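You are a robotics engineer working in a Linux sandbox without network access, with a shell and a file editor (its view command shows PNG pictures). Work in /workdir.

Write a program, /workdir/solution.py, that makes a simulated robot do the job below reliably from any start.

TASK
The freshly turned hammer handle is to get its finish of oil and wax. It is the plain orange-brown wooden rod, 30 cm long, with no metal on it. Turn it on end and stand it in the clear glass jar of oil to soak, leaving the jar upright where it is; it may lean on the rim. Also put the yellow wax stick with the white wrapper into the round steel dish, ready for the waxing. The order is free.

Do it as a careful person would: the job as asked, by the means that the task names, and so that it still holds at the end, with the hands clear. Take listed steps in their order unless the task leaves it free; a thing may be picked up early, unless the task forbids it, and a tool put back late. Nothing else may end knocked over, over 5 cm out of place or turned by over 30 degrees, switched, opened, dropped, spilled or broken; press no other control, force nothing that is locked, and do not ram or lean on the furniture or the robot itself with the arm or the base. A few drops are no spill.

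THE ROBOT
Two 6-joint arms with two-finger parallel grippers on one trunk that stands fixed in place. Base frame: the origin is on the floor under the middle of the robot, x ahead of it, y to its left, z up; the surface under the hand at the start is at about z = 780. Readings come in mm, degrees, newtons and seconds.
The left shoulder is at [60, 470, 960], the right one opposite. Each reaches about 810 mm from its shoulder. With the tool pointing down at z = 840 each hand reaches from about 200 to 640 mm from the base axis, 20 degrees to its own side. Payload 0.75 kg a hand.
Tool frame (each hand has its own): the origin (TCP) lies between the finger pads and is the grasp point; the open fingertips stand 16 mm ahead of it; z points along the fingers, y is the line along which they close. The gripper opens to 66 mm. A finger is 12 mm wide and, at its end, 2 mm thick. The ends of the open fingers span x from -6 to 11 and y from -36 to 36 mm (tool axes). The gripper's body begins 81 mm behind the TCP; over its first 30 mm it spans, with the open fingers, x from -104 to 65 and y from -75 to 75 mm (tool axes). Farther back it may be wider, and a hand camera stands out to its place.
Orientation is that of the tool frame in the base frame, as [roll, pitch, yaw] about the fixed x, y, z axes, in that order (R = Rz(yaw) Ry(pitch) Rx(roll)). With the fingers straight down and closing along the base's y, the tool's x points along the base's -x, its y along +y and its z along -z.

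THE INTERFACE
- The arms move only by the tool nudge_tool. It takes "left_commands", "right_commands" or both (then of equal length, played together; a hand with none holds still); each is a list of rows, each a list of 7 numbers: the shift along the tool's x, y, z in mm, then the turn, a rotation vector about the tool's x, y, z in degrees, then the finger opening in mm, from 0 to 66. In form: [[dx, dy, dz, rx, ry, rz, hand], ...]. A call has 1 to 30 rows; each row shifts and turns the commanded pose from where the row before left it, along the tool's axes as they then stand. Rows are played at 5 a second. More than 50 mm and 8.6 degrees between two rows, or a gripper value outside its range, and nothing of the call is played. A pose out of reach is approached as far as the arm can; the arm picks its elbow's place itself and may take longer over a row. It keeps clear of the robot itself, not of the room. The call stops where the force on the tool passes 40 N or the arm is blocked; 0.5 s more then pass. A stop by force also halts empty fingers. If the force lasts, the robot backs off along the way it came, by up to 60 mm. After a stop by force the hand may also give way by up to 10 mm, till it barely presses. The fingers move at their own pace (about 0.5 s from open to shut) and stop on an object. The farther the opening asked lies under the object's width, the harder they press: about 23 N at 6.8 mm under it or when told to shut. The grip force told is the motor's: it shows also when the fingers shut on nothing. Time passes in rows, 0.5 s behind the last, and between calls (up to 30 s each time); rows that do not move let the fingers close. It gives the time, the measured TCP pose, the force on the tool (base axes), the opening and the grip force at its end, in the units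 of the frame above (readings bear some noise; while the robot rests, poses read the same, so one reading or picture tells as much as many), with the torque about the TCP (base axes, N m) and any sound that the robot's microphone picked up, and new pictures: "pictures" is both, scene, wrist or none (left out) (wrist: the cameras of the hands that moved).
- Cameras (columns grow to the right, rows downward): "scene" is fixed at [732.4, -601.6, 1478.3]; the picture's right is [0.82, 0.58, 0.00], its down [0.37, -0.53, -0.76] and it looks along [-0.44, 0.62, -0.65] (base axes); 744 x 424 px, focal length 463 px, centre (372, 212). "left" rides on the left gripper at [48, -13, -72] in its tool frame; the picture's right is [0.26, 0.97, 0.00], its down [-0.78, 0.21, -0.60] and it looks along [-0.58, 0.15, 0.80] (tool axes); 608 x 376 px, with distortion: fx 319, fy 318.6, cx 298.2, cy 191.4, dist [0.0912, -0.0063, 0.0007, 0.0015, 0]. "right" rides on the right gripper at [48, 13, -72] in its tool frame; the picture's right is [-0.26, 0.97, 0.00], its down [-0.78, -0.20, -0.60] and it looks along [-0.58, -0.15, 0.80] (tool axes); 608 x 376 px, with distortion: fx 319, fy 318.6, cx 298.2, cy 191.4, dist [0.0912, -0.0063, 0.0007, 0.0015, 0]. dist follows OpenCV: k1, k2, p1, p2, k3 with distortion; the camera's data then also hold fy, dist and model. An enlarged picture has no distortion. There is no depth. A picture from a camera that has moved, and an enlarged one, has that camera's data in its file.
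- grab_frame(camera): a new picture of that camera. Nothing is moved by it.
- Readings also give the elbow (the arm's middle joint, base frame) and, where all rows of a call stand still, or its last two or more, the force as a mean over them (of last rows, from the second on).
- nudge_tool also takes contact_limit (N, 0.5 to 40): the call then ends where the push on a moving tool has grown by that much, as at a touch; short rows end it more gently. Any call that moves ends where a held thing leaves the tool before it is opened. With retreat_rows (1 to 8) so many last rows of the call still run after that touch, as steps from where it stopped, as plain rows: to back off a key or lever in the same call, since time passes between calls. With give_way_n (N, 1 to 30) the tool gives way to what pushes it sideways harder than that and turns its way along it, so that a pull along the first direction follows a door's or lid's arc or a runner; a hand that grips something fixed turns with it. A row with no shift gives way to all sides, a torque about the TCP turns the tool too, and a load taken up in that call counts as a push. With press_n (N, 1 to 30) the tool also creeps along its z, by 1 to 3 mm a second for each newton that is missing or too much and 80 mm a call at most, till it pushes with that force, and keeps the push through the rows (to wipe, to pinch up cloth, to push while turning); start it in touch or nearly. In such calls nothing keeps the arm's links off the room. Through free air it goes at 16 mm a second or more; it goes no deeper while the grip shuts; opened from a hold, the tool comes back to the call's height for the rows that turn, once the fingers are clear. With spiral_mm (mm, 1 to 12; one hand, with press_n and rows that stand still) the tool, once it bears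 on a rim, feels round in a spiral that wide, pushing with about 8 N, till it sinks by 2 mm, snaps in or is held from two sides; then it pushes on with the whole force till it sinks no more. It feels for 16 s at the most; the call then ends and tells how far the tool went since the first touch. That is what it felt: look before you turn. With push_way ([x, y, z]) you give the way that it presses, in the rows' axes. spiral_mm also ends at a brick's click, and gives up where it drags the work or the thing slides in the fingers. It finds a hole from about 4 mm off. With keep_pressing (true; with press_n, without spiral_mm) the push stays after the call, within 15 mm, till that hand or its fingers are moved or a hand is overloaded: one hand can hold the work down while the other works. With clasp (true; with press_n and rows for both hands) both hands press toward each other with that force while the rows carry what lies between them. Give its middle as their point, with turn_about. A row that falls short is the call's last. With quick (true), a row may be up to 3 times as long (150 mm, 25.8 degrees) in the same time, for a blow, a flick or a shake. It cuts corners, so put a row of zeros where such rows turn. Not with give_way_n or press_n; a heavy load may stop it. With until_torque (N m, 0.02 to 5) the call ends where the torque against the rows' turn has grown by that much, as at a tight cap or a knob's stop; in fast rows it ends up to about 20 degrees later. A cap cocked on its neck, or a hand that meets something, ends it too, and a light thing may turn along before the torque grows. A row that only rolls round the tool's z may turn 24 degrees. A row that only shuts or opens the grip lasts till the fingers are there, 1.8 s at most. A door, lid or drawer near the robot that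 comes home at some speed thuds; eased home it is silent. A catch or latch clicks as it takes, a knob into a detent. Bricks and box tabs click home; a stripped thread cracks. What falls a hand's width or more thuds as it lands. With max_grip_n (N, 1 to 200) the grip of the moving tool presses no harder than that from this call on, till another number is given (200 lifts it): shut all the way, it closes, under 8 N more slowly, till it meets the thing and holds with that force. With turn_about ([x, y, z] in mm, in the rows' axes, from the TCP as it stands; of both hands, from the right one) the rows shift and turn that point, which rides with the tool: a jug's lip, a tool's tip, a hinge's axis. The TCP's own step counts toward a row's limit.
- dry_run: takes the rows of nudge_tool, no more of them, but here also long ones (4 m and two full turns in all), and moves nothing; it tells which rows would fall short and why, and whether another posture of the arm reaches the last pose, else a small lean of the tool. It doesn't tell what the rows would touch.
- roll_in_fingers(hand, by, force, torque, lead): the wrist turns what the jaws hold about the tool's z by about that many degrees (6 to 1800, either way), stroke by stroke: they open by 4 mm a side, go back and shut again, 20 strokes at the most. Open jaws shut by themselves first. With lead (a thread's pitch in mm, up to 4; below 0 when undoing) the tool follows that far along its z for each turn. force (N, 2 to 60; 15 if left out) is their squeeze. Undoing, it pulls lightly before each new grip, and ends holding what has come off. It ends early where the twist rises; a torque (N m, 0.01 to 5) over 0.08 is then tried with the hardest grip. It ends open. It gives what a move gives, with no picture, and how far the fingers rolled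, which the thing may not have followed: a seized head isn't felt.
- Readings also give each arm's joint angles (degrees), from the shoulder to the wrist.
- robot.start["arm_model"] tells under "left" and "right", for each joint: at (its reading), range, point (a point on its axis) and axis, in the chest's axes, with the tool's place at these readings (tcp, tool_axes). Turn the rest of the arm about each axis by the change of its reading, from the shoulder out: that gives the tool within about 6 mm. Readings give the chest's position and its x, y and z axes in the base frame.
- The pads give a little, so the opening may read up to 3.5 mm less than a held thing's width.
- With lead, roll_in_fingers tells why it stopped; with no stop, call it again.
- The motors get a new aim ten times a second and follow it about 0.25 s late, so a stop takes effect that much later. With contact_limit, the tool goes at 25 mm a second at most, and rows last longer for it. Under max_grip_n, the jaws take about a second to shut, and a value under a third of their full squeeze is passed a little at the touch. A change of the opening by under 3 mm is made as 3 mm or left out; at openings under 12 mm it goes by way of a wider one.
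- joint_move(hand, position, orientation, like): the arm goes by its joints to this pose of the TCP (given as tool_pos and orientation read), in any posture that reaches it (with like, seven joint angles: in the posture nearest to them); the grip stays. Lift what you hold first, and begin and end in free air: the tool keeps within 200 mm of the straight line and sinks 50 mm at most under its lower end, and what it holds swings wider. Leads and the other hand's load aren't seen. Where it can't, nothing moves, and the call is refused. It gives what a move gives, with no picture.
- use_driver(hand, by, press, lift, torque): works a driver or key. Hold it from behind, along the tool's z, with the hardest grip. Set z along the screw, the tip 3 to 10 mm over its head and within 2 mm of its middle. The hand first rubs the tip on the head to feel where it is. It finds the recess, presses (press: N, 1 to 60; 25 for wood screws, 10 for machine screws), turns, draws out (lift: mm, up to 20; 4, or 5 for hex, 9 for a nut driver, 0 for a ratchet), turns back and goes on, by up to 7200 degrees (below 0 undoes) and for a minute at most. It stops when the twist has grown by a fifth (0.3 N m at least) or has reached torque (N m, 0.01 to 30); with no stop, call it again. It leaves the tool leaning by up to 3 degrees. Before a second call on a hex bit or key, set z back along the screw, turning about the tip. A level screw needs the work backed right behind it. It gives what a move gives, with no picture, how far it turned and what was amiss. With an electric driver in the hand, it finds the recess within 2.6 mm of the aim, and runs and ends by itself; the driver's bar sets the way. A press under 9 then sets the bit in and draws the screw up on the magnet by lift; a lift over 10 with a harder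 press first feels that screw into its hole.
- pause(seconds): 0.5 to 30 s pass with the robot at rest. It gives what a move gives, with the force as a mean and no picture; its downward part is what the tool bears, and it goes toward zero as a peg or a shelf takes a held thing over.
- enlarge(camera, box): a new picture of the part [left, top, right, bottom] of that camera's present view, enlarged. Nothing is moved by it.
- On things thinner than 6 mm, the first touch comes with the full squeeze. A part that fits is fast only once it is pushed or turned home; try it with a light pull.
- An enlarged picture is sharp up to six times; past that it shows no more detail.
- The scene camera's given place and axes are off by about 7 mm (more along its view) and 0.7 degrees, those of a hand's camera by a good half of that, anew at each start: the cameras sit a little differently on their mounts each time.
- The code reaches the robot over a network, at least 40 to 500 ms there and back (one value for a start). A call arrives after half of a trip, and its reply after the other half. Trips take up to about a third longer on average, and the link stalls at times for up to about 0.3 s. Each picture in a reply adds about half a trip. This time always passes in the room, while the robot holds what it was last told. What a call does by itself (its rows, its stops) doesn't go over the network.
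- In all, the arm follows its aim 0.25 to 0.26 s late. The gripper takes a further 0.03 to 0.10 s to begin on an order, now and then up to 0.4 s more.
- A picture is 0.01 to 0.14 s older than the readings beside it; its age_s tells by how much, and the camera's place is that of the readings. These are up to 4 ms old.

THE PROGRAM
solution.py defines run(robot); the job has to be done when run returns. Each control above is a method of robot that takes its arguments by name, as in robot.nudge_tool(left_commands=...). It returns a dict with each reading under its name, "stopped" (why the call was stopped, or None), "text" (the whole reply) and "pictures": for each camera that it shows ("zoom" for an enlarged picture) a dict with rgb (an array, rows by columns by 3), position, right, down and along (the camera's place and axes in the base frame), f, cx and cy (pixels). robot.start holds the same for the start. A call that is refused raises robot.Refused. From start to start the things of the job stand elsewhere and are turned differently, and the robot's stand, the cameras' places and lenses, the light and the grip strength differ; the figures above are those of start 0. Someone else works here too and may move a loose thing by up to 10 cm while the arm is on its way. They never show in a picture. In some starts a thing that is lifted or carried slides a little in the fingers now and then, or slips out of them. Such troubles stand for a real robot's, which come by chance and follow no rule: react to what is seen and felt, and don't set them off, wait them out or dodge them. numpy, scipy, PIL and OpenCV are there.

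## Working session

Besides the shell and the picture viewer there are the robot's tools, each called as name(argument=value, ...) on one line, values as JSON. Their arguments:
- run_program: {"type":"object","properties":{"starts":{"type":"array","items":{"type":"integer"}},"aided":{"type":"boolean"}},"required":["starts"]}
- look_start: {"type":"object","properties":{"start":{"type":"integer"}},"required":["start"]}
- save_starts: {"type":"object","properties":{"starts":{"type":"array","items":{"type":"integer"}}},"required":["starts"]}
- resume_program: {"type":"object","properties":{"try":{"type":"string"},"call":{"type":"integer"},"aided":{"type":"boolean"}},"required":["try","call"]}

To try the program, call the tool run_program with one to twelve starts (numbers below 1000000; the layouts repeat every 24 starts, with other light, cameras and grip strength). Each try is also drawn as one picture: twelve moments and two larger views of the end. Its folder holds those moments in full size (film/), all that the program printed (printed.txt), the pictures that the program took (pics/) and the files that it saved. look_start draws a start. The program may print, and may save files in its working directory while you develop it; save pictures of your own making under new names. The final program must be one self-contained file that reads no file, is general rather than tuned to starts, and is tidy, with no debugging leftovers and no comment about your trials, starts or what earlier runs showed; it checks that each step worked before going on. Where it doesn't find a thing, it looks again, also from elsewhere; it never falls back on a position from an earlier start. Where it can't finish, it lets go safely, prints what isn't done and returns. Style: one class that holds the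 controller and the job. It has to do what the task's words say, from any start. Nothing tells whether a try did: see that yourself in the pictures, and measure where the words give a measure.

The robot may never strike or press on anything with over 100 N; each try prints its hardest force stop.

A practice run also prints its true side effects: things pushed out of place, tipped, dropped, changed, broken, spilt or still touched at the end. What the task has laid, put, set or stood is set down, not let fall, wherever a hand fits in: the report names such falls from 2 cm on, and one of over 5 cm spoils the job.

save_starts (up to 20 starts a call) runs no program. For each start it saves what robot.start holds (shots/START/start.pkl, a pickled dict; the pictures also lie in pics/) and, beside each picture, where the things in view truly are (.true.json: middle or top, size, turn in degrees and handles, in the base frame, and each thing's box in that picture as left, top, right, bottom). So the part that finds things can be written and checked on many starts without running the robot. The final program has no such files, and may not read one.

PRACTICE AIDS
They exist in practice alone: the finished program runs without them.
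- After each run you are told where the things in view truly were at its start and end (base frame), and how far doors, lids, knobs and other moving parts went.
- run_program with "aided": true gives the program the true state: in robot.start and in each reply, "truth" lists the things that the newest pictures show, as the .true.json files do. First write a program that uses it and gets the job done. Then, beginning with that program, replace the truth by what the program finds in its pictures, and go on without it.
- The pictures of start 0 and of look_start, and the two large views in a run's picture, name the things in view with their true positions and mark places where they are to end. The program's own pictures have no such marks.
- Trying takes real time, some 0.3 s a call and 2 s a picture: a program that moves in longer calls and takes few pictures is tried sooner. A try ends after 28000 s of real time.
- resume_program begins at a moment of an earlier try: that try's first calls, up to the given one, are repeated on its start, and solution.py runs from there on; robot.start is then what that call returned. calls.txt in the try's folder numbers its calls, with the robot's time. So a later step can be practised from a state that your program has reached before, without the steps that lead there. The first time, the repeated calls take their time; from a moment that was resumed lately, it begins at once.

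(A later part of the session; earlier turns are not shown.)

```bash
cd /workdir/dev && sed -n 1,520p core.py
```

```text
"""Put the wax stick into the steel dish and stand the hammer handle in the jar of oil.

Things are found by fitting the outlines of their shapes to the pictures. Their places are kept
in the frame of the scene camera, and every look through a hand's camera tells anew where that
hand truly is in this frame. Lengths are in mm, angles in degrees unless named otherwise; a pose
is a 4 x 4 matrix.
"""
from types import SimpleNamespace

import cv2
import numpy as np
from numpy.linalg import inv, norm
from scipy.linalg import block_diag
from scipy.spatial.transform import Rotation


# ------------------------------------------------------------------------------------ geometry

UP = np.array([0.0, 0.0, 1.0])


def unit(vector):
    return vector / norm(vector, axis=-1, keepdims=True)


def ramp(value, zero, one):
    return np.clip((value - zero) / (one - zero), 0, 1)


def grid(*ranges):
    """Every combination of the given values, as one flat array for each range."""
    return [values.ravel().astype(float) for values in np.meshgrid(*ranges, indexing='ij')]


def turn(axes, *angles):
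    """Rotation matrices for turns about the moving axes, one after the other."""
    result = np.eye(3)
    for axis, angle in zip(axes, map(np.radians, angles)):
        k, i, j = np.roll([0, 1, 2], -'XYZ'.index(axis))
        step = np.zeros(np.shape(angle) + (3, 3))
        step[..., k, k] = 1
        step[..., i, i] = step[..., j, j] = np.cos(angle)
        step[..., j, i], step[..., i, j] = np.sin(angle), -np.sin(angle)
        result = result @ step
    return result


def pose(position=(0, 0, 0), rotation=np.eye(3)):
    position = np.asarray(position, float)
    result = np.zeros(np.broadcast_shapes(position.shape[:-1], rotation.shape[:-2]) + (4, 4))
    result[..., :3, :3], result[..., :3, 3], result[..., 3, 3] = rotation, position, 1
    return result


def place(frame, points):
    """Points given in a frame, as seen from outside it."""
    return points @ np.swapaxes(frame[..., :3, :3], -1, -2) + frame[..., None, :3, 3]


def moved(frame, shift=(0, 0, 0), spin=(0, 0, 0)):
    """A pose shifted, and turned about its own origin by a rotation vector in radians."""
    return pose(frame[:3, 3] + shift, Rotation.from_rotvec(spin).as_matrix() @ frame[:3, :3])


def offset(frame, goal):
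    """The shift and the spin that move a pose onto another."""
    spin = Rotation.from_matrix(goal[:3, :3] @ frame[:3, :3].T).as_rotvec()
    return goal[:3, 3] - frame[:3, 3], spin


def disc(axis, radius, step):
    """A grid of shifts across an axis."""
    across = unit(np.cross(axis, [1, 0, 0] if abs(axis[0]) < 0.9 else [0, 1, 0]))
    a, b = grid(*[np.arange(-(radius // step), radius // step + 1) * step] * 2)
    return (np.outer(a, across) + np.outer(b, np.cross(axis, across)))[np.hypot(a, b) <= radius]


def rings(*profile):
    """Points on a body that is round about z, from (height, radius) pairs."""
    angle = np.linspace(0, 2 * np.pi, 48, endpoint=False)
    return np.vstack([np.c_[radius * np.cos(angle), radius * np.sin(angle), np.full(48, height)]
                      for height, radius in profile])


def bar(start, end, width, height):
    """Points on a bar along x with rounded edges."""
    corners = np.transpose(grid((start + 2, end - 2), (2 - width / 2, width / 2 - 2),
                                (2 - height / 2, height / 2 - 2)))
    ball = 2 * unit(np.delete(np.transpose(grid(*[(-1, 0, 1)] * 3)), 13, 0))
    return (corners[:, None] + ball).reshape(-1, 3)


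# ---------------------------------------------------------------------------------- the things

TABLE = 780.0
ORANGE, YELLOW, WHITE, GREY, DARKER, BLACK, OIL = range(7)

# A shape is a list of convex parts, each with the feature by which it stands out.
HANDLE_PROFILE = [[(-150, 9), (-146, 14.5), (-120, 17), (-80, 15.6), (-50, 14.2)],
                  [(-50, 14.2), (0, 11.8)], [(0, 11.8), (35, 11.9)], [(35, 11.9), (60, 12.8)],
                  [(60, 12.8), (80, 15.6), (90, 15.8)], [(90, 11.9), (148, 11.9), (150, 10)]]
SHAPES = {
    'handle': [(ORANGE, rings(*part)[:, [2, 0, 1]]) for part in HANDLE_PROFILE],
    'wax': [(WHITE, bar(-50.3, -1.5, 25.2, 22)), (YELLOW, bar(-1.5, 50, 25.2, 21.4))],
    'jar': [(OIL, rings((10, 34), (52, 34))), (DARKER, rings((2, 37), (95, 37), (110, 34.5)))],
    'dish': [(GREY, rings((44.5, 54.6), (45, 54.6))), (DARKER, rings((0, 45.5), (45, 54.6)))],
}
# The share of a shape's outline that has to be borne out by edges in the picture.
PROOF = {'handle': 0.7, 'wax': 0.6, 'jar': 0.5, 'dish': 0.42}
# Vessels have their origin on the table; sticks have it in their middle, with x along them.
# Fingers that shut further than firm hold a stick only by its edge.
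VESSELS = {
    'jar': SimpleNamespace(height=110, floor=4, base=36, rim=34, leeway=5),
    'dish': SimpleNamespace(height=45, floor=5, base=44.5, rim=53.5, leeway=8),
}
STICKS = {
    'wax': SimpleNamespace(vessel='dish', half=50, radius=15, rest=11, balance=0,
                           grips=(-26, -13, 0, 13, 26), opening=44, firm=19.5),
    'handle': SimpleNamespace(vessel='jar', half=150, radius=16, rest=16.3, balance=-16,
                              grips=(-45, -30, -15, 0, 15, 30), opening=58, firm=21.7),
}

# How far a pose may be from its guess: three shifts and three turns, in its own axes.
ON_TABLE = np.array([20, 20, 1, 0.7, 0.7, 10])
IN_VESSEL = np.array([6, 6, 6, 8, 8, 8])
IN_PICTURE = np.array([15, 15, 15, 8, 8, 8])
IN_HAND = {'wax': np.array([15, 12, 12, 8, 12, 6]), 'handle': np.array([25, 15, 15, 0.3, 10, 6])}
HAND_PLAY = np.array([10, 10, 10, 3, 3, 3])

# ----------------------------------------------------------------------------------- the robot

SIDE = {'left': 1.0, 'right': -1.0}
OTHER = {'left': 'right', 'right': 'left'}
SHOULDER = np.array([60.0, 470.0, 0.0])
UPPER_ARM, FOREARM, HAND, ELBOW_BEND = 305.9, 300.0, 199.8, 11.31
SAG = 2.2       # by about this much the shoulder stays under its command
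JOINT_RANGE = np.array([[-175, -104, 2, -175, -105, -175], [175, 70, 178, 175, 126, 175]])
STAND_FRONT, STAND_TOP = 176.0, 833.0
SIGHT = unit(np.array([-0.37, 0, 0.93]))       # the free line of sight between the fingers
WIDE = 66.0     # the fingers' widest opening
EMPTY = 15.0    # under this opening they hold nothing
PRESSING = 12.0     # an upward force, in N, that is more than the joints' friction

# The gripper as balls (x, y, z, radius) in the tool frame; a finger's y counts from its pad.
FINGER_BALLS = np.array([[2.5, 1, 11, 5], [3, 3, -3, 8], [5, 5, -20, 13], [7, 11, -40, 18],
                         [8, 14, -62, 22]])
BODY_BALLS = np.array([[x, y, -92, 21] for x in (-2, 22) for y in (-57, -28, 0, 28, 57)]
                      + [[55, -13, -82, 16], [55, 13, -82, 16], [-82, 0, -108, 33],
                         [-42, 0, -108, 27], [0, 0, -125, 38], [0, 0, -165, 38]])
LINK_BALLS = np.linspace(0, 1, 6)[:, None]

# A plan is taken if it costs less than EASY, and is carried on while it costs less than HARD.
EASY, HARD = 12.0, 45.0
TRIES = 8       # for each stick
OVER_SPOT = (55, 25)        # the heights from which a stick is laid on the table


class FinishingJob:
    """The controller and the job. A step that fails raises RuntimeError and is tried anew."""

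    def __init__(self, robot):
        self.robot = robot
        self.dice = np.random.default_rng(0)
        self.things = {}        # pose by name
        self.doubt = {}         # how far a thing may be from that pose
        self.done = set()       # sticks that were seen in their vessels
        self.dropped = set()    # sticks that slipped from a height and were not taken up again
        self.load = None        # what is held, by which hand, and its pose in that hand
        self.tries = dict.fromkeys(STICKS, 0)
        self.overview = None    # a whole picture of the scene with the hands out of the way
        self.arms = {hand: SimpleNamespace(shift=np.zeros(3), twist=np.eye(3), located=False,
                                           usual=(np.zeros(3), np.eye(3)), opening=WIDE,
                                           way_out=None) for hand in SIDE}
        self.note(robot.start)
        pictures = robot.start['pictures']
        self.size = {camera: pictures[camera]['rgb'].shape[1::-1] for camera in pictures}
        self.lens = {camera: self.optics(pictures[camera]) for camera in pictures}
        self.wood = {camera: self.wood_hue(self.lens[camera], pictures[camera]['rgb'])
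                     for camera in pictures}
        for hand, arm in self.arms.items():
            arm.shoulder = robot.start['chest position'] + SHOULDER * [1, SIDE[hand], 1]
            arm.mount = inv(arm.reading) @ self.lens[hand].pose

    # --------------------------------------------------------------------------------- the job

    def run(self):
        for hand in SIDE:
            self.calibrate(hand)
        for _ in range(4 * TRIES):
            if self.attempt(self.advance):
                break
        else:
            self.attempt(self.give_up)
        for name, stick in STICKS.items():
            if name not in self.done:
                print(f'Not done: the {name} is not seen in the {stick.vessel}.')
            elif name in self.dropped:
                print(f'Not done as asked: the {name} fell into the {stick.vessel}.')
            else:
                print(f'Done: the {name} is in the {stick.vessel}.')

    def advance(self):
        """Take the job one move further, from whatever state; true when nothing is left."""
        if not self.load:
            self.survey()
            left = [name for name in STICKS if name not in self.done and self.tries[name] < TRIES]
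            if not left:
                return True
            self.tries[left[0]] += 1
            for name in (STICKS[left[0]].vessel, left[0]):
                if name not in self.things:
                    self.tries[left[0]] += 2
                    raise RuntimeError(f'the {name} is nowhere to be seen')
            self.pick(left[0])
        elif self.load.tries > 3:
            self.put_aside()
        if self.load:
            self.put()
        return False

    def attempt(self, step, *arguments):
        try:
            return step(*arguments)
        except (RuntimeError, self.robot.Refused) as setback:
            print(f'Setback: {setback}')
        try:
            self.back_out()
        except (RuntimeError, self.robot.Refused) as setback:
            print(f'Setback while backing out: {setback}')
        return False

    def pick(self, name):
        hand, grasp, flip = self.choose_grasp(name)
        arm, stages = self.arms[hand], self.approach(grasp)
        self.park(OTHER[hand])
        self.set_fingers(hand, STICKS[name].opening)
        self.arrive(hand, self.things[name] @ stages[0], flip, lift=5)
        if self.refresh():
            raise RuntimeError('something was moved')
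        arm.way_out = self.things[name] @ stages[0]
        for stage, tolerance in ((stages[0], 5), (stages[1], 2.5)):
            self.glide(hand, self.things[name] @ stage, tolerance)
            if not self.look({name: 16 + self.doubt[name]}, [hand], landmarks=True):
                raise RuntimeError(f'the {name} is not where it was')
        if self.strain(hand, self.things[name] @ stages[1:], name)[0][flip] > HARD:
            raise RuntimeError(f'this way to the {name} is too tight')
        deeper = min(2 * (self.tries[name] - 1), 8)     # with each new try, till the table stops it
        self.glide(hand, moved(self.things[name] @ grasp, -UP * deeper), 2.5, gentle=True,
                   headroom=0, spare=6 + deeper)
        self.set_fingers(hand, 0)
        if not (STICKS[name].firm if self.tries[name] < TRIES / 2 else EMPTY) < arm.gap < 36:
            self.set_fingers(hand, STICKS[name].opening)
            raise RuntimeError(f'the fingers got no good hold of the {name}')
        held = self.centred(inv(self.tool(hand)) @ self.things[name])
        self.load = SimpleNamespace(name=name, hand=hand, held=held, tries=0)
        self.dropped.discard(name)
        arm.way_out = self.things[name] @ stages[-1]
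        self.back_out()

    @staticmethod
    def centred(held):
        """The nearest pose of a stick that lies flat between the fingers."""
        along, across = unit(held[:3, 0] * [1, 0, 1]), np.array([0, np.sign(held[1, 1]), 0])
        return pose(held[:3, 3] * [1, 0, 1], np.c_[along, across, np.cross(along, across)])

    def put(self):
        """Set the load down in its vessel or, if that is out of reach, where the other hand can."""
        name, hand = self.load.name, self.load.hand
        self.load.tries += 1
        self.refresh()
        if STICKS[name].vessel not in self.things:
            self.find(STICKS[name].vessel)
        berths = self.berths(name)
        cost = self.carry_cost(hand, self.load.held, self.arms[hand].joints, name, berths)
        if cost.min() > EASY:
            relay, *spot = self.choose_spot(onward=True)
            if relay < min(cost.min(), HARD):
                return self.lay_down(*spot)
        if cost.min() > HARD:
            raise RuntimeError(f'the {hand} hand cannot bring the {name} any further')
        flip, index = np.unravel_index(cost.argmin(), cost.shape)
        self.insert(self.descent(self.load.held, berths)[index], flip)

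    def insert(self, stages, flip):
        """Bring the load over its vessel, line it up by sight and lower it in."""
        name, hand = self.load.name, self.load.hand
        vessel, watcher = STICKS[name].vessel, OTHER[hand]
        cameras, planned = ['scene', watcher], self.things[vessel]

        def check_vessel():
            if norm(offset(planned, self.things[vessel])[0]) > 25:
                raise RuntimeError(f'the {vessel} was moved')

        self.watch(watcher, vessel, stages, flip)
        if not self.look({vessel: 18}, cameras):
            self.find(vessel)
            check_vessel()
            self.watch(watcher, vessel, stages, flip)
        self.arrive(hand, stages[0], flip, lift=0.7)
        for stage, slack, rise, headroom in ((0, 60, 30, 45), (1, 24, 70, 15)):
            for leeway in VESSELS[vessel].leeway + np.array([0, 1, 3, 5]):
                self.arms[hand].way_out = moved(self.tool(hand), UP * rise)
                if not self.look({name: slack, vessel: 18}, cameras + [hand] * (name == 'wax')):
                    self.seek_load_and_vessel()
                    raise RuntimeError(f'the {name} or the {vessel} was not where expected')
                check_vessel()
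                stages, foot = self.nearest_berth()
                ends = np.array([foot, foot / 3])
                miss = place(stages[stage] @ self.load.held, ends) - place(self.things[name], ends)
                if norm(miss[:, :2], axis=1).max() < leeway:
                    break
                self.glide(hand, stages[stage], 2, foot, gentle=stage > 0, headroom=headroom)
            else:
                raise RuntimeError(f'the {name} would not line up with the {vessel}')
            if stage == 0:
                self.glide(hand, stages[1], 3, foot, gentle=True)
        self.set_down(stages[2], foot)
        self.done.add(name)

    def lay_down(self, spot, foot, flip):
        name, hand = self.load.name, self.load.hand
        goal = SimpleNamespace(poses=spot, heights=OVER_SPOT, retreat=0)
        stages = self.descent(self.load.held, goal)
        self.park(OTHER[hand])
        self.arrive(hand, stages[0], flip)
        self.arms[hand].way_out = stages[0]
        self.set_down(stages[2], foot)
        self.things.pop(name)

    def set_down(self, goal, foot):
        """Lower the load until it is felt to rest, let go and draw the hand away."""
        name, hand = self.load.name, self.load.hand

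        def height():
            return (place(self.things[name], foot) - place(goal @ self.load.held, foot))[0, 2]

        while height() > 55:
            self.glide(hand, moved(goal, UP * (height() - 28)), 3, foot, gentle=True)
        self.sink(hand, height())
        if height() > 15:
            raise RuntimeError(f'the {name} caught on something on its way down')
        self.let_go()

    def let_go(self):
        """Open the fingers and take them off the load: upward, or backward from one that stands."""
        name, hand = self.load.name, self.load.hand
        standing = abs(self.things[name][2, 0]) > 0.9
        self.load = None
        self.set_fingers(hand, STICKS[name].opening)
        tool = self.tool(hand)
        self.arms[hand].way_out = tool @ pose([0, 0, -90]) if standing else moved(tool, UP * 70)
        if standing:
            self.push(hand, UP * 12)        # takes up the arm's slack, so that it does not sink
        self.back_out()

    def back_out(self):
        """Take the hands back the way they came in between things."""
        for hand, arm in self.arms.items():
            if arm.opening < EMPTY and not (self.load and self.load.hand == hand):
                self.set_fingers(hand, STICKS['wax'].opening)
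            if arm.way_out is not None:
                self.withdraw(hand, arm.way_out)
                arm.way_out = None

    def put_aside(self):
        """Set the load down safely: on a bare spot if there is a way, else where it hangs."""
        if self.load.tries < 6:
            self.load.tries += 1
            cost, *spot = self.choose_spot(onward=False)
            if cost < HARD:
                return self.lay_down(*spot)
        name, hand = self.load.name, self.load.hand
        self.sink(hand, self.over_table(*self.load_balls(self.tool(hand))).min())
        self.let_go()
        del self.things[name]

    def give_up(self):
        if self.load:
            self.put_aside()
        self.survey()

    # -------------------------------------------------------------------------------- planning

    def choose_grasp(self, name):
        """The hand, grasp and wrist posture for the stick: straight to its vessel if possible."""
        self.paint(self.overview.bare, 1, self.overview, SHAPES[name], self.things[name], 5)
        plans = [self.plan(hand, name, self.things[name], self.berths(name)) for hand in SIDE]
        if min(plan[0] for plan in plans) > EASY:
            for hand in SIDE:
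                cost, *grasp = self.plan(hand, name, self.things[name])
                plans.append((cost + EASY, *grasp))
        cost, *grasp = min(plans, key=lambda plan: plan[0])
        if cost > HARD:
            raise RuntimeError(f'no hand can get at the {name}')
        return grasp

    def choose_spot(self, onward):
        """Cost, pose, foot and wrist posture for laying the load on a bare part of the table.

        With onward, the cost of taking it from there to its vessel counts too.
        """
        name, hand = self.load.name, self.load.hand
        spots = self.bare_spots(name)
        cost = self.carry_cost(hand, self.load.held, self.arms[hand].joints, name, spots)
        flips, cost = cost.argmin(0), cost.min(0)
        if onward:
            berths, vessel = self.berths(name), self.things[STICKS[name].vessel][:3, 3]
            taker = min(SIDE, key=lambda side: norm(self.arms[side].shoulder - vessel))
            way = norm(spots.poses[:, :3, 3] - self.arms[taker].shoulder, axis=1)
            total = np.full(len(cost), np.inf)
            for count, index in enumerate(np.argsort(cost + way / 25)[:48]):
                total[index] = cost[index] + self.plan(taker, name, spots.poses[index], berths)[0]
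                if count > 10 and total.min() < EASY:
                    break
            cost = total
        index = cost.argmin()
        return cost[index], spots.poses[index], spots.feet[index], flips[index]

    def plan(self, hand, name, lying, goals=None):
        """Cost, hand, grasp and wrist posture of the best way to take a stick to some goal."""
        grasps, liking = self.grasps(name)
        stages = lying @ self.approach(grasps)
        cost, joints = self.strain(hand, stages, name, lying, alone=True)
        # After a failure, chance has a say, so that the same mistake is not made again.
        chance = np.clip(3 * (self.tries[name] - 2), 0, 9)
        litter = self.litter(lying @ pose(grasps[:, :3, 3] * [1, 0, 0]), 28, name)
        cost = cost + liking + 25 * (litter - litter.min()) + self.dice.random(cost.shape) * chance
        if goals:
            best = np.unravel_index(np.argsort(cost, None)[:60], cost.shape)
            onward = self.carry_cost(hand, inv(grasps[best[1]])[:, None],
                                     joints[best][:, None, -1], name, goals)
            total = cost[best] + onward.min((0, 2))
            cost = np.full_like(cost, np.inf)
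            cost[best] = total
        flip, index = np.unravel_index(cost.argmin(), cost.shape)
        return cost.min(), hand, grasps[index], flip

    @staticmethod
    def grasps(name):
        """Tool poses in the frame of a lying stick, with the fingertips just off the table."""
        stick = STICKS[name]
        along, lean, tilt, side = grid(stick.grips, (-12, 0, 12), range(-50, 51, 10), (0, 180))
        rotation = turn('XYZ', lean, 180 + tilt, side)
        tips = np.transpose(grid((-2, 7.5), (-stick.opening / 2 - 2, stick.opening / 2 + 2), [16]))
        height = 4 - stick.rest - (tips @ rotation[:, 2].T).min(0)
        position = np.c_[along, -height * np.tan(np.radians(lean)), height]
        grazing = 2 * ramp(rotation[:, 2] @ SIGHT, -0.75, -0.3)
        liking = (tilt / 45) ** 2 + (lean / 7) ** 2 + ((along - stick.balance) / 28) ** 2 + grazing
        return pose(position, rotation), liking

    @staticmethod
    def approach(grasp):
        """Two poses from which the hand's camera sees the grasp, the grasp itself and the lift."""
        up = np.cross([1, 0, 0], grasp[..., :3, 1])
        up = up * np.sign(up[..., 2:])
        slant = np.degrees(np.arccos(-(up * (grasp[..., :3, :3] @ SIGHT)).sum(-1)))
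        looking = grasp @ pose(rotation=turn('Y', (slant - 40).clip(0)))
        across_sight = looking[..., :3, :3] @ np.cross([0, 1, 0], SIGHT)
        stages = []
        for height in (75, 35):
            back = -(height * (up * across_sight).sum(-1) + 17.5) / across_sight[..., 0]
            shift = height * up + np.clip(back, -90, 90)[..., None] * [1, 0, 0]
            stages.append(pose(shift) @ looking)
        return np.stack(stages + [grasp, pose(55 * up) @ grasp], -3)

    def berths(self, name, fine=False):
        """Poses for a stick in its vessel, either end down, and the point that touches down."""
        stick = STICKS[name]
        vessel, middle = VESSELS[stick.vessel], self.things[stick.vessel][:3, 3]
        headings = range(0, 360, 5 if fine else 15)
        if name == 'handle':
            end, heading, slope = grid((1, -1), headings, [90])
            under, aside, retreat, liking = 0, 0, 90, 0.5 * (end < 0)
        else:
            # The wax is longer than the dish's floor is wide: it lies aslant, up against the rim.
            end, heading, slope = grid((1, -1), headings, range(31, 50, 3) if fine else (34, 44))
            under, aside, retreat = stick.rest, 26, 0
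            liking = 0.7 * ramp(slope, 34, 44) + (end < 0)      # white is hard to see on steel
        rotation = turn('ZY', heading, end * slope)
        feet = np.c_[end * stick.half, 0 * end, np.full_like(end, -under)]
        landing = middle + UP * vessel.floor + turn('Z', heading)[..., 0] * (end * aside)[:, None]
        depth = vessel.height - vessel.floor
        return SimpleNamespace(poses=pose(landing - (rotation @ feet[..., None])[..., 0], rotation),
                               feet=feet, liking=liking, heights=(depth + 25, depth - 15),
                               retreat=retreat)

    def nearest_berth(self):
        """The stages and the foot for putting the load in with little turning from how it hangs."""
        name, hand = self.load.name, self.load.hand
        berths = self.berths(name, fine=True)
        hanging = self.things[name][:3, :3]
        turning = Rotation.from_matrix(berths.poses[:, :3, :3] @ hanging.T).magnitude()
        near = np.argsort(turning)[:16 if name == 'handle' else 70]
        stages = self.descent(self.load.held, berths)[near]
        cost, joints = self.strain(hand, stages, name)
        travel = abs(joints[:, :, 0] - self.arms[hand].joints).sum(-1)
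        cost[travel > 130] = np.inf
        total = (np.maximum(cost, EASY / 2) + travel / 30 + (np.degrees(turning[near]) / 10) ** 2
                 + berths.liking[near])
        flip, index = np.unravel_index(total.argmin(), total.shape)
        if cost[flip, index] > HARD:
            raise RuntimeError(f'this way into the {STICKS[name].vessel} is too tight')
        return stages[index], berths.feet[near[index]]

    def bare_spots(self, name):
        """Poses for a stick on parts of the table where the scene's picture shows only wood."""
        stick = STICKS[name]
        x, y, heading = grid(range(300, 561, 40), range(-280, 281, 40), range(0, 360, 30))
        poses = pose(np.c_[x, y, np.full_like(x, TABLE + stick.rest)], turn('Z', heading))
        room = self.room(*self.stick_balls(name, poses), name).min(1)
        fitness = (1 - self.litter(poses, stick.half + 15, name)) * (room > 35)
        poses = poses[fitness > min(0.98, fitness.max() - 0.01)]
        return SimpleNamespace(poses=poses, feet=np.tile(-UP * stick.rest, (len(poses), 1)),
                               liking=1.5 * ramp(poses[:, 0, 3], 380, 300), heights=OVER_SPOT,
                               retreat=0)

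    def litter(self, poses, length, name):
        """The share of the table round each pose of a stick that is covered, as by shavings."""
        area = np.transpose(grid(np.linspace(-length, length, 21), np.linspace(-45, 45, 15),
                                 [-STICKS[name].rest]))
```

run_program(starts=[325,330,331,332,333,334,335,336,337,338,339,340])

```text
start 325: the program ran to its end; ended at 209 s after 120 calls; force stops 0; side effects: none; picture: runs/037_start325/film.png
truly, at the start (base frame, mm): hammer handle middle [393.0, -270.0, 796.0], turned 0.0 degrees; jar of finishing oil middle [630.0, -21.0, 835.0], turned 161.0 degrees; wax stick middle [606.0, -133.0, 791.0], turned 48.0 degrees; steel oil dish middle [452.0, 104.0, 803.0], turned 118.0 degrees; centre punch middle [517.0, -328.0, 786.0], turned -86.0 degrees
truly, at the end (base frame, mm): hammer handle middle [608.0, -43.0, 931.0], turned 29.0 degrees; jar of finishing oil middle [630.0, -21.0, 835.0], turned 161.0 degrees; wax stick middle [457.0, 103.0, 816.0], turned 29.0 degrees; steel oil dish middle [450.0, 103.0, 803.0], turned 118.0 degrees; centre punch middle [517.0, -328.0, 786.0], turned -86.0 degrees; coarse sanding block middle [530.0, -540.0, 795.0], turned -94.0 degrees
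truly, parts that move: caliper leg turns from 0 (shut) to 45 (open) degrees: 0 at the start, 0 to 0 on the way, 0 at the end; banjo lock lever turns from 0 (shut) to 50 (open) degrees: -0 at the start, -0 to -0 on the way, -0 at the end; tool rest lock lever turns from 0 (shut) to 90 (open) degrees: 0 at the start, 0 to 0 on the way, 0 at the end; tool rest turns from -25 (shut) to 25 (open) degrees: -0 at the start, -0 to -0 on the way, -0 at the end; tool rest post slides from -24 (shut) to 25 (open) mm: -0 at the start, -0 to -0 on the way, -0 at the end
Done: the wax is in the dish.
Done: the handle is in the jar.

start 330: the program ran to its end; ended at 197 s after 155 calls; force stops 0; side effects: none; picture: runs/037_start330/film.png
truly, at the start (base frame, mm): hammer handle middle [393.0, -120.0, 796.0], turned 0.0 degrees; jar of finishing oil middle [584.0, 78.0, 835.0], turned 26.0 degrees; wax stick middle [506.0, -69.0, 791.0], turned 29.0 degrees; steel oil dish middle [457.0, 219.0, 803.0], turned 103.0 degrees; centre punch middle [517.0, -178.0, 786.0], turned -86.0 degrees; caliper leg middle [596.0, -162.0, 784.0], turned to 0.0 degrees (shut 0.0, open 45.0)
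truly, at the end (base frame, mm): hammer handle middle [583.0, 77.0, 934.0], turned 58.0 degrees; jar of finishing oil middle [584.0, 78.0, 835.0], turned 26.0 degrees; wax stick middle [450.0, 214.0, 817.0], turned 75.0 degrees; steel oil dish middle [457.0, 219.0, 803.0], turned 103.0 degrees; coarse sanding block middle [530.0, -390.0, 795.0], turned -94.0 degrees
truly, parts that move: caliper leg turns from 0 (shut) to 45 (open) degrees: 0 at the start, 0 to 0 on the way, 0 at the end; tool rest lock lever turns from 0 (shut) to 90 (open) degrees: 0 at the start, 0 to 0 on the way, 0 at the end; banjo lock lever turns from 0 (shut) to 50 (open) degrees: -0 at the start, -0 to -0 on the way, -0 at the end
Done: the wax is in the dish.
Done: the handle is in the jar.

start 331: the program ran to its end; ended at 156 s after 112 calls; force stops 0; side effects: none; picture: runs/037_start331/film.png
truly, at the start (base frame, mm): hammer handle middle [393.0, -120.0, 796.0], turned 0.0 degrees; jar of finishing oil middle [524.0, 106.0, 835.0], turned -173.0 degrees; wax stick middle [528.0, 23.0, 791.0], turned -14.0 degrees; steel oil dish middle [338.0, 211.0, 803.0], turned -70.0 degrees; centre punch middle [517.0, -178.0, 786.0], turned -86.0 degrees; caliper leg middle [596.0, -162.0, 784.0], turned to 0.0 degrees (shut 0.0, open 45.0)
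truly, at the end (base frame, mm): hammer handle middle [526.0, 104.0, 934.0], turned 74.0 degrees; jar of finishing oil middle [524.0, 106.0, 835.0], turned -173.0 degrees; wax stick middle [334.0, 205.0, 817.0], turned 14.0 degrees; steel oil dish middle [341.0, 211.0, 803.0], turned -69.0 degrees; coarse sanding block middle [530.0, -390.0, 795.0], turned -94.0 degrees
truly, parts that move: caliper leg turns from 0 (shut) to 45 (open) degrees: 0 at the start, 0 to 0 on the way, 0 at the end; right bench drawer slides from 0 (shut) to 340 (open) mm: 0 at the start, 0 to 0 on the way, 0 at the end
Done: the wax is in the dish.
Done: the handle is in the jar.

start 332: the program ran to its end; ended at 197 s after 159 calls; force stops 0; side effects: none; picture: runs/037_start332/film.png
truly, at the start (base frame, mm): hammer handle middle [393.0, -120.0, 796.0], turned 0.0 degrees; jar of finishing oil middle [593.0, 148.0, 835.0], turned -46.0 degrees; wax stick middle [573.0, -20.0, 791.0], turned 66.0 degrees; steel oil dish middle [366.0, 170.0, 803.0], turned 110.0 degrees; centre punch middle [517.0, -178.0, 786.0], turned -86.0 degrees; caliper leg middle [596.0, -162.0, 784.0], turned to 0.0 degrees (shut 0.0, open 45.0)
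truly, at the end (base frame, mm): hammer handle middle [564.0, 159.0, 929.0], turned -18.0 degrees; jar of finishing oil middle [593.0, 148.0, 835.0], turned -46.0 degrees; wax stick middle [368.0, 180.0, 817.0], turned 74.0 degrees; steel oil dish middle [366.0, 170.0, 803.0], turned 110.0 degrees; coarse sanding block middle [530.0, -390.0, 795.0], turned -94.0 degrees
truly, parts that move: caliper leg turns from 0 (shut) to 45 (open) degrees: 0 at the start, 0 to 0 on the way, 0 at the end
Done: the wax is in the dish.
Done: the handle is in the jar.

start 333: the program ran to its end; ended at 162 s after 133 calls; force stops 0; side effects: none; picture: runs/037_start333/film.png
truly, at the start (base frame, mm): hammer handle middle [393.0, -170.0, 796.0], turned 0.0 degrees; jar of finishing oil middle [615.0, 16.0, 835.0], turned -159.0 degrees; wax stick middle [517.0, -11.0, 791.0], turned -118.0 degrees; steel oil dish middle [333.0, 189.0, 803.0], turned -2.0 degrees; centre punch middle [517.0, -228.0, 786.0], turned -86.0 degrees
truly, at the end (base frame, mm): hammer handle middle [616.0, 10.0, 934.0], turned 41.0 degrees; jar of finishing oil middle [615.0, 16.0, 835.0], turned -159.0 degrees; wax stick middle [332.0, 193.0, 816.0], turned -87.0 degrees; steel oil dish middle [333.0, 188.0, 803.0], turned -3.0 degrees; coarse sanding block middle [530.0, -440.0, 795.0], turned -94.0 degrees
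truly, parts that move: caliper leg turns from 0 (shut) to 45 (open) degrees: 0 at the start, 0 to 0 on the way, 0 at the end; left bench drawer slides from 0 (shut) to 340 (open) mm: 0 at the start, 0 to 0 on the way, 0 at the end; banjo lock lever turns from 0 (shut) to 50 (open) degrees: -0 at the start, -0 to -0 on the way, -0 at the end; tool rest lock lever turns from 0 (shut) to 90 (open) degrees: 0 at the start, 0 to 0 on the way, 0 at the end; tool rest turns from -25 (shut) to 25 (open) degrees: 0 at the start, 0 to 0 on the way, 0 at the end; tool rest post slides from -24 (shut) to 25 (open) mm: -0 at the start, -0 to -0 on the way, -0 at the end
Setback: this way to the wax is too tight
Done: the wax is in the dish.
Done: the handle is in the jar.

start 334: the program ran to its end; ended at 186 s after 119 calls; force stops 0; side effects: none; picture: runs/037_start334/film.png
truly, at the start (base frame, mm): hammer handle middle [393.0, -220.0, 796.0], turned 0.0 degrees; jar of finishing oil middle [498.0, 91.0, 835.0], turned -80.0 degrees; wax stick middle [525.0, -147.0, 791.0], turned -171.0 degrees; steel oil dish middle [356.0, 60.0, 803.0], turned -129.0 degrees; centre punch middle [517.0, -278.0, 786.0], turned -86.0 degrees; caliper leg middle [596.0, -262.0, 784.0], turned to 0.0 degrees (shut 0.0, open 45.0)
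truly, at the end (base frame, mm): hammer handle middle [500.0, 88.0, 934.0], turned 46.0 degrees; jar of finishing oil middle [498.0, 91.0, 835.0], turned -80.0 degrees; wax stick middle [369.0, 62.0, 818.0], turned -166.0 degrees; steel oil dish middle [356.0, 60.0, 803.0], turned -129.0 degrees; centre punch middle [517.0, -278.0, 786.0], turned -86.0 degrees; coarse sanding block middle [530.0, -490.0, 795.0], turned -94.0 degrees
truly, parts that move: caliper leg turns from 0 (shut) to 45 (open) degrees: 0 at the start, 0 to 0 on the way, 0 at the end
Done: the wax is in the dish.
Done: the handle is in the jar.

start 335: the program ran to its end; ended at 146 s after 109 calls; force stops 0; side effects: none; picture: runs/037_start335/film.png
truly, at the start (base frame, mm): hammer handle middle [393.0, -220.0, 796.0], turned 0.0 degrees; jar of finishing oil middle [604.0, 17.0, 835.0], turned -55.0 degrees; wax stick middle [519.0, -95.0, 791.0], turned -35.0 degrees; steel oil dish middle [298.0, 174.0, 803.0], turned 31.0 degrees; centre punch middle [517.0, -278.0, 786.0], turned -86.0 degrees; caliper leg middle [596.0, -261.0, 784.0], turned to 0.0 degrees (shut 0.0, open 45.0)
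truly, at the end (base frame, mm): hammer handle middle [602.0, 16.0, 934.0], turned 45.0 degrees; jar of finishing oil middle [604.0, 17.0, 835.0], turned -55.0 degrees; wax stick middle [297.0, 176.0, 816.0], turned -86.0 degrees; steel oil dish middle [298.0, 171.0, 803.0], turned 30.0 degrees; coarse sanding block middle [530.0, -490.0, 795.0], turned -94.0 degrees; centre punch middle [517.0, -278.0, 786.0], turned -86.0 degrees
truly, parts that move: caliper leg turns from 0 (shut) to 45 (open) degrees: 0 at the start, 0 to 0 on the way, 0 at the end; tool rest lock lever turns from 0 (shut) to 90 (open) degrees: 0 at the start, 0 to 0 on the way, 0 at the end; banjo lock lever turns from 0 (shut) to 50 (open) degrees: -0 at the start, -0 to -0 on the way, -0 at the end; tool rest post slides from -24 (shut) to 25 (open) mm: -0 at the start, -0 to -0 on the way, -0 at the end
Done: the wax is in the dish.
Done: the handle is in the jar.

start 336: the program ran to its end; ended at 185 s after 128 calls; force stops 1, the hardest at 40 N; side effects: none; picture: runs/037_start336/film.png
truly, at the start (base frame, mm): hammer handle middle [393.0, -220.0, 796.0], turned 0.0 degrees; jar of finishing oil middle [532.0, 104.0, 835.0], turned 59.0 degrees; wax stick middle [580.0, -40.0, 791.0], turned 70.0 degrees; steel oil dish middle [297.0, 132.0, 803.0], turned -40.0 degrees; centre punch middle [517.0, -278.0, 786.0], turned -86.0 degrees; caliper leg middle [596.0, -261.0, 784.0], turned to 0.0 degrees (shut 0.0, open 45.0)
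truly, at the end (base frame, mm): hammer handle middle [530.0, 102.0, 934.0], turned 50.0 degrees; jar of finishing oil middle [532.0, 104.0, 835.0], turned 59.0 degrees; wax stick middle [297.0, 139.0, 816.0], turned -111.0 degrees; steel oil dish middle [297.0, 132.0, 803.0], turned -40.0 degrees; coarse sanding block middle [530.0, -490.0, 795.0], turned -94.0 degrees; centre punch middle [517.0, -278.0, 786.0], turned -86.0 degrees
truly, parts that move: caliper leg turns from 0 (shut) to 45 (open) degrees: 0 at the start, 0 to 0 on the way, 0 at the end; banjo lock lever turns from 0 (shut) to 50 (open) degrees: -0 at the start, -0 to -0 on the way, -0 at the end; tool rest lock lever turns from 0 (shut) to 90 (open) degrees: 0 at the start, 0 to 0 on the way, 0 at the end
Setback: the right arm was stopped: stopped (right hand): the force on the tool passed its limit at 40 N (the readings are from after the stop); the commanded pose is now the measured one
Done: the wax is in the dish.
Done: the handle is in the jar.

start 337: the program ran to its end; ended at 148 s after 114 calls; force stops 0; side effects: none; picture: runs/037_start337/film.png
truly, at the start (base frame, mm): hammer handle middle [393.0, -220.0, 796.0], turned 0.0 degrees; jar of finishing oil middle [568.0, -36.0, 835.0], turned 113.0 degrees; wax stick middle [489.0, -180.0, 791.0], turned -15.0 degrees; steel oil dish middle [431.0, 149.0, 803.0], turned -83.0 degrees; centre punch middle [517.0, -278.0, 786.0], turned -86.0 degrees
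truly, at the end (base frame, mm): hammer handle middle [567.0, -37.0, 934.0], turned 35.0 degrees; jar of finishing oil middle [568.0, -36.0, 835.0], turned 113.0 degrees; wax stick middle [435.0, 154.0, 816.0], turned -107.0 degrees; steel oil dish middle [431.0, 149.0, 803.0], turned -83.0 degrees; centre punch middle [517.0, -278.0, 786.0], turned -86.0 degrees; coarse sanding block middle [530.0, -490.0, 795.0], turned -94.0 degrees
truly, parts that move: caliper leg turns from 0 (shut) to 45 (open) degrees: 0 at the start, 0 to 0 on the way, 0 at the end; banjo lock lever turns from 0 (shut) to 50 (open) degrees: -0 at the start, -0 to -0 on the way, -0 at the end
Done: the wax is in the dish.
Done: the handle is in the jar.

start 338: the program ran to its end; ended at 195 s after 114 calls; force stops 0; side effects: none; picture: runs/037_start338/film.png
truly, at the start (base frame, mm): hammer handle middle [393.0, -220.0, 796.0], turned 0.0 degrees; jar of finishing oil middle [491.0, 25.0, 835.0], turned 100.0 degrees; wax stick middle [581.0, -130.0, 791.0], turned -17.0 degrees; steel oil dish middle [396.0, 149.0, 803.0], turned 10.0 degrees; centre punch middle [517.0, -278.0, 786.0], turned -86.0 degrees; caliper leg middle [596.0, -261.0, 784.0], turned to 0.0 degrees (shut 0.0, open 45.0)
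truly, at the end (base frame, mm): hammer handle middle [487.0, 29.0, 934.0], turned 43.0 degrees; jar of finishing oil middle [491.0, 25.0, 835.0], turned 100.0 degrees; wax stick middle [398.0, 154.0, 816.0], turned -104.0 degrees; steel oil dish middle [396.0, 149.0, 803.0], turned 10.0 degrees; coarse sanding block middle [530.0, -490.0, 795.0], turned -94.0 degrees; centre punch middle [517.0, -278.0, 786.0], turned -86.0 degrees
truly, parts that move: caliper leg turns from 0 (shut) to 45 (open) degrees: 0 at the start, 0 to 0 on the way, 0 at the end; banjo lock lever turns from 0 (shut) to 50 (open) degrees: -0 at the start, -0 to -0 on the way, -0 at the end; tool rest lock lever turns from 0 (shut) to 90 (open) degrees: 0 at the start, 0 to 0 on the way, 0 at the end
Done: the wax is in the dish.
Done: the handle is in the jar.

start 339: the program ran to its end; ended at 264 s after 206 calls; force stops 0; side effects: wax stick was dropped, not set down; wax stick was let fall 5 cm into its place; picture: runs/037_start339/film.png
truly, at the start (base frame, mm): hammer handle middle [393.0, -170.0, 796.0], turned 0.0 degrees; jar of finishing oil middle [577.0, 80.0, 835.0], turned -138.0 degrees; wax stick middle [584.0, -53.0, 791.0], turned 49.0 degrees; steel oil dish middle [330.0, 113.0, 803.0], turned -9.0 degrees; centre punch middle [517.0, -228.0, 786.0], turned -86.0 degrees
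truly, at the end (base frame, mm): hammer handle middle [575.0, 79.0, 934.0], turned 61.0 degrees; jar of finishing oil middle [577.0, 80.0, 835.0], turned -138.0 degrees; wax stick middle [334.0, 107.0, 816.0], turned 136.0 degrees; steel oil dish middle [331.0, 112.0, 803.0], turned -8.0 degrees; coarse sanding block middle [530.0, -440.0, 795.0], turned -94.0 degrees; centre punch middle [517.0, -228.0, 786.0], turned -86.0 degrees
truly, parts that move: caliper leg turns from 0 (shut) to 45 (open) degrees: 0 at the start, 0 to 0 on the way, 0 at the end; banjo lock lever turns from 0 (shut) to 50 (open) degrees: -0 at the start, -0 to -0 on the way, -0 at the end; tool rest lock lever turns from 0 (shut) to 90 (open) degrees: 0 at the start, 0 to 0 on the way, 0 at the end; left bench drawer slides from 0 (shut) to 340 (open) mm: 0 at the start, 0 to 0 on the way, 0 at the end
Setback: the wax would not line up with the dish
Setback: this way into the dish is too tight
Setback: the wax caught on something on its way down
Setback: the right hand stays 24 mm short of its goal
Done: the wax is in the dish.
Done: the handle is in the jar.

start 340: the program ran to its end; ended at 157 s after 108 calls; force stops 0; side effects: none; picture: runs/037_start340/film.png
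truly, at the start (base frame, mm): hammer handle middle [393.0, -170.0, 796.0], turned 0.0 degrees; jar of finishing oil middle [565.0, 97.0, 835.0], turned 2.0 degrees; wax stick middle [516.0, -106.0, 791.0], turned 31.0 degrees; steel oil dish middle [315.0, 65.0, 803.0], turned -110.0 degrees; centre punch middle [517.0, -228.0, 786.0], turned -86.0 degrees; caliper leg middle [596.0, -212.0, 784.0], turned to 0.0 degrees (shut 0.0, open 45.0)
truly, at the end (base frame, mm): hammer handle middle [563.0, 96.0, 934.0], turned 77.0 degrees; jar of finishing oil middle [565.0, 97.0, 835.0], turned 2.0 degrees; wax stick middle [316.0, 75.0, 817.0], turned -76.0 degrees; steel oil dish middle [315.0, 65.0, 803.0], turned -110.0 degrees; coarse sanding block middle [530.0, -440.0, 795.0], turned -94.0 degrees
truly, parts that move: caliper leg turns from 0 (shut) to 45 (open) degrees: 0 at the start, 0 to 0 on the way, 0 at the end; tool rest lock lever turns from 0 (shut) to 90 (open) degrees: 0 at the start, 0 to 0 on the way, 0 at the end; banjo lock lever turns from 0 (shut) to 50 (open) degrees: -0 at the start, -0 to -0 on the way, -0 at the end
Done: the wax is in the dish.
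Done: the handle is in the jar.
```

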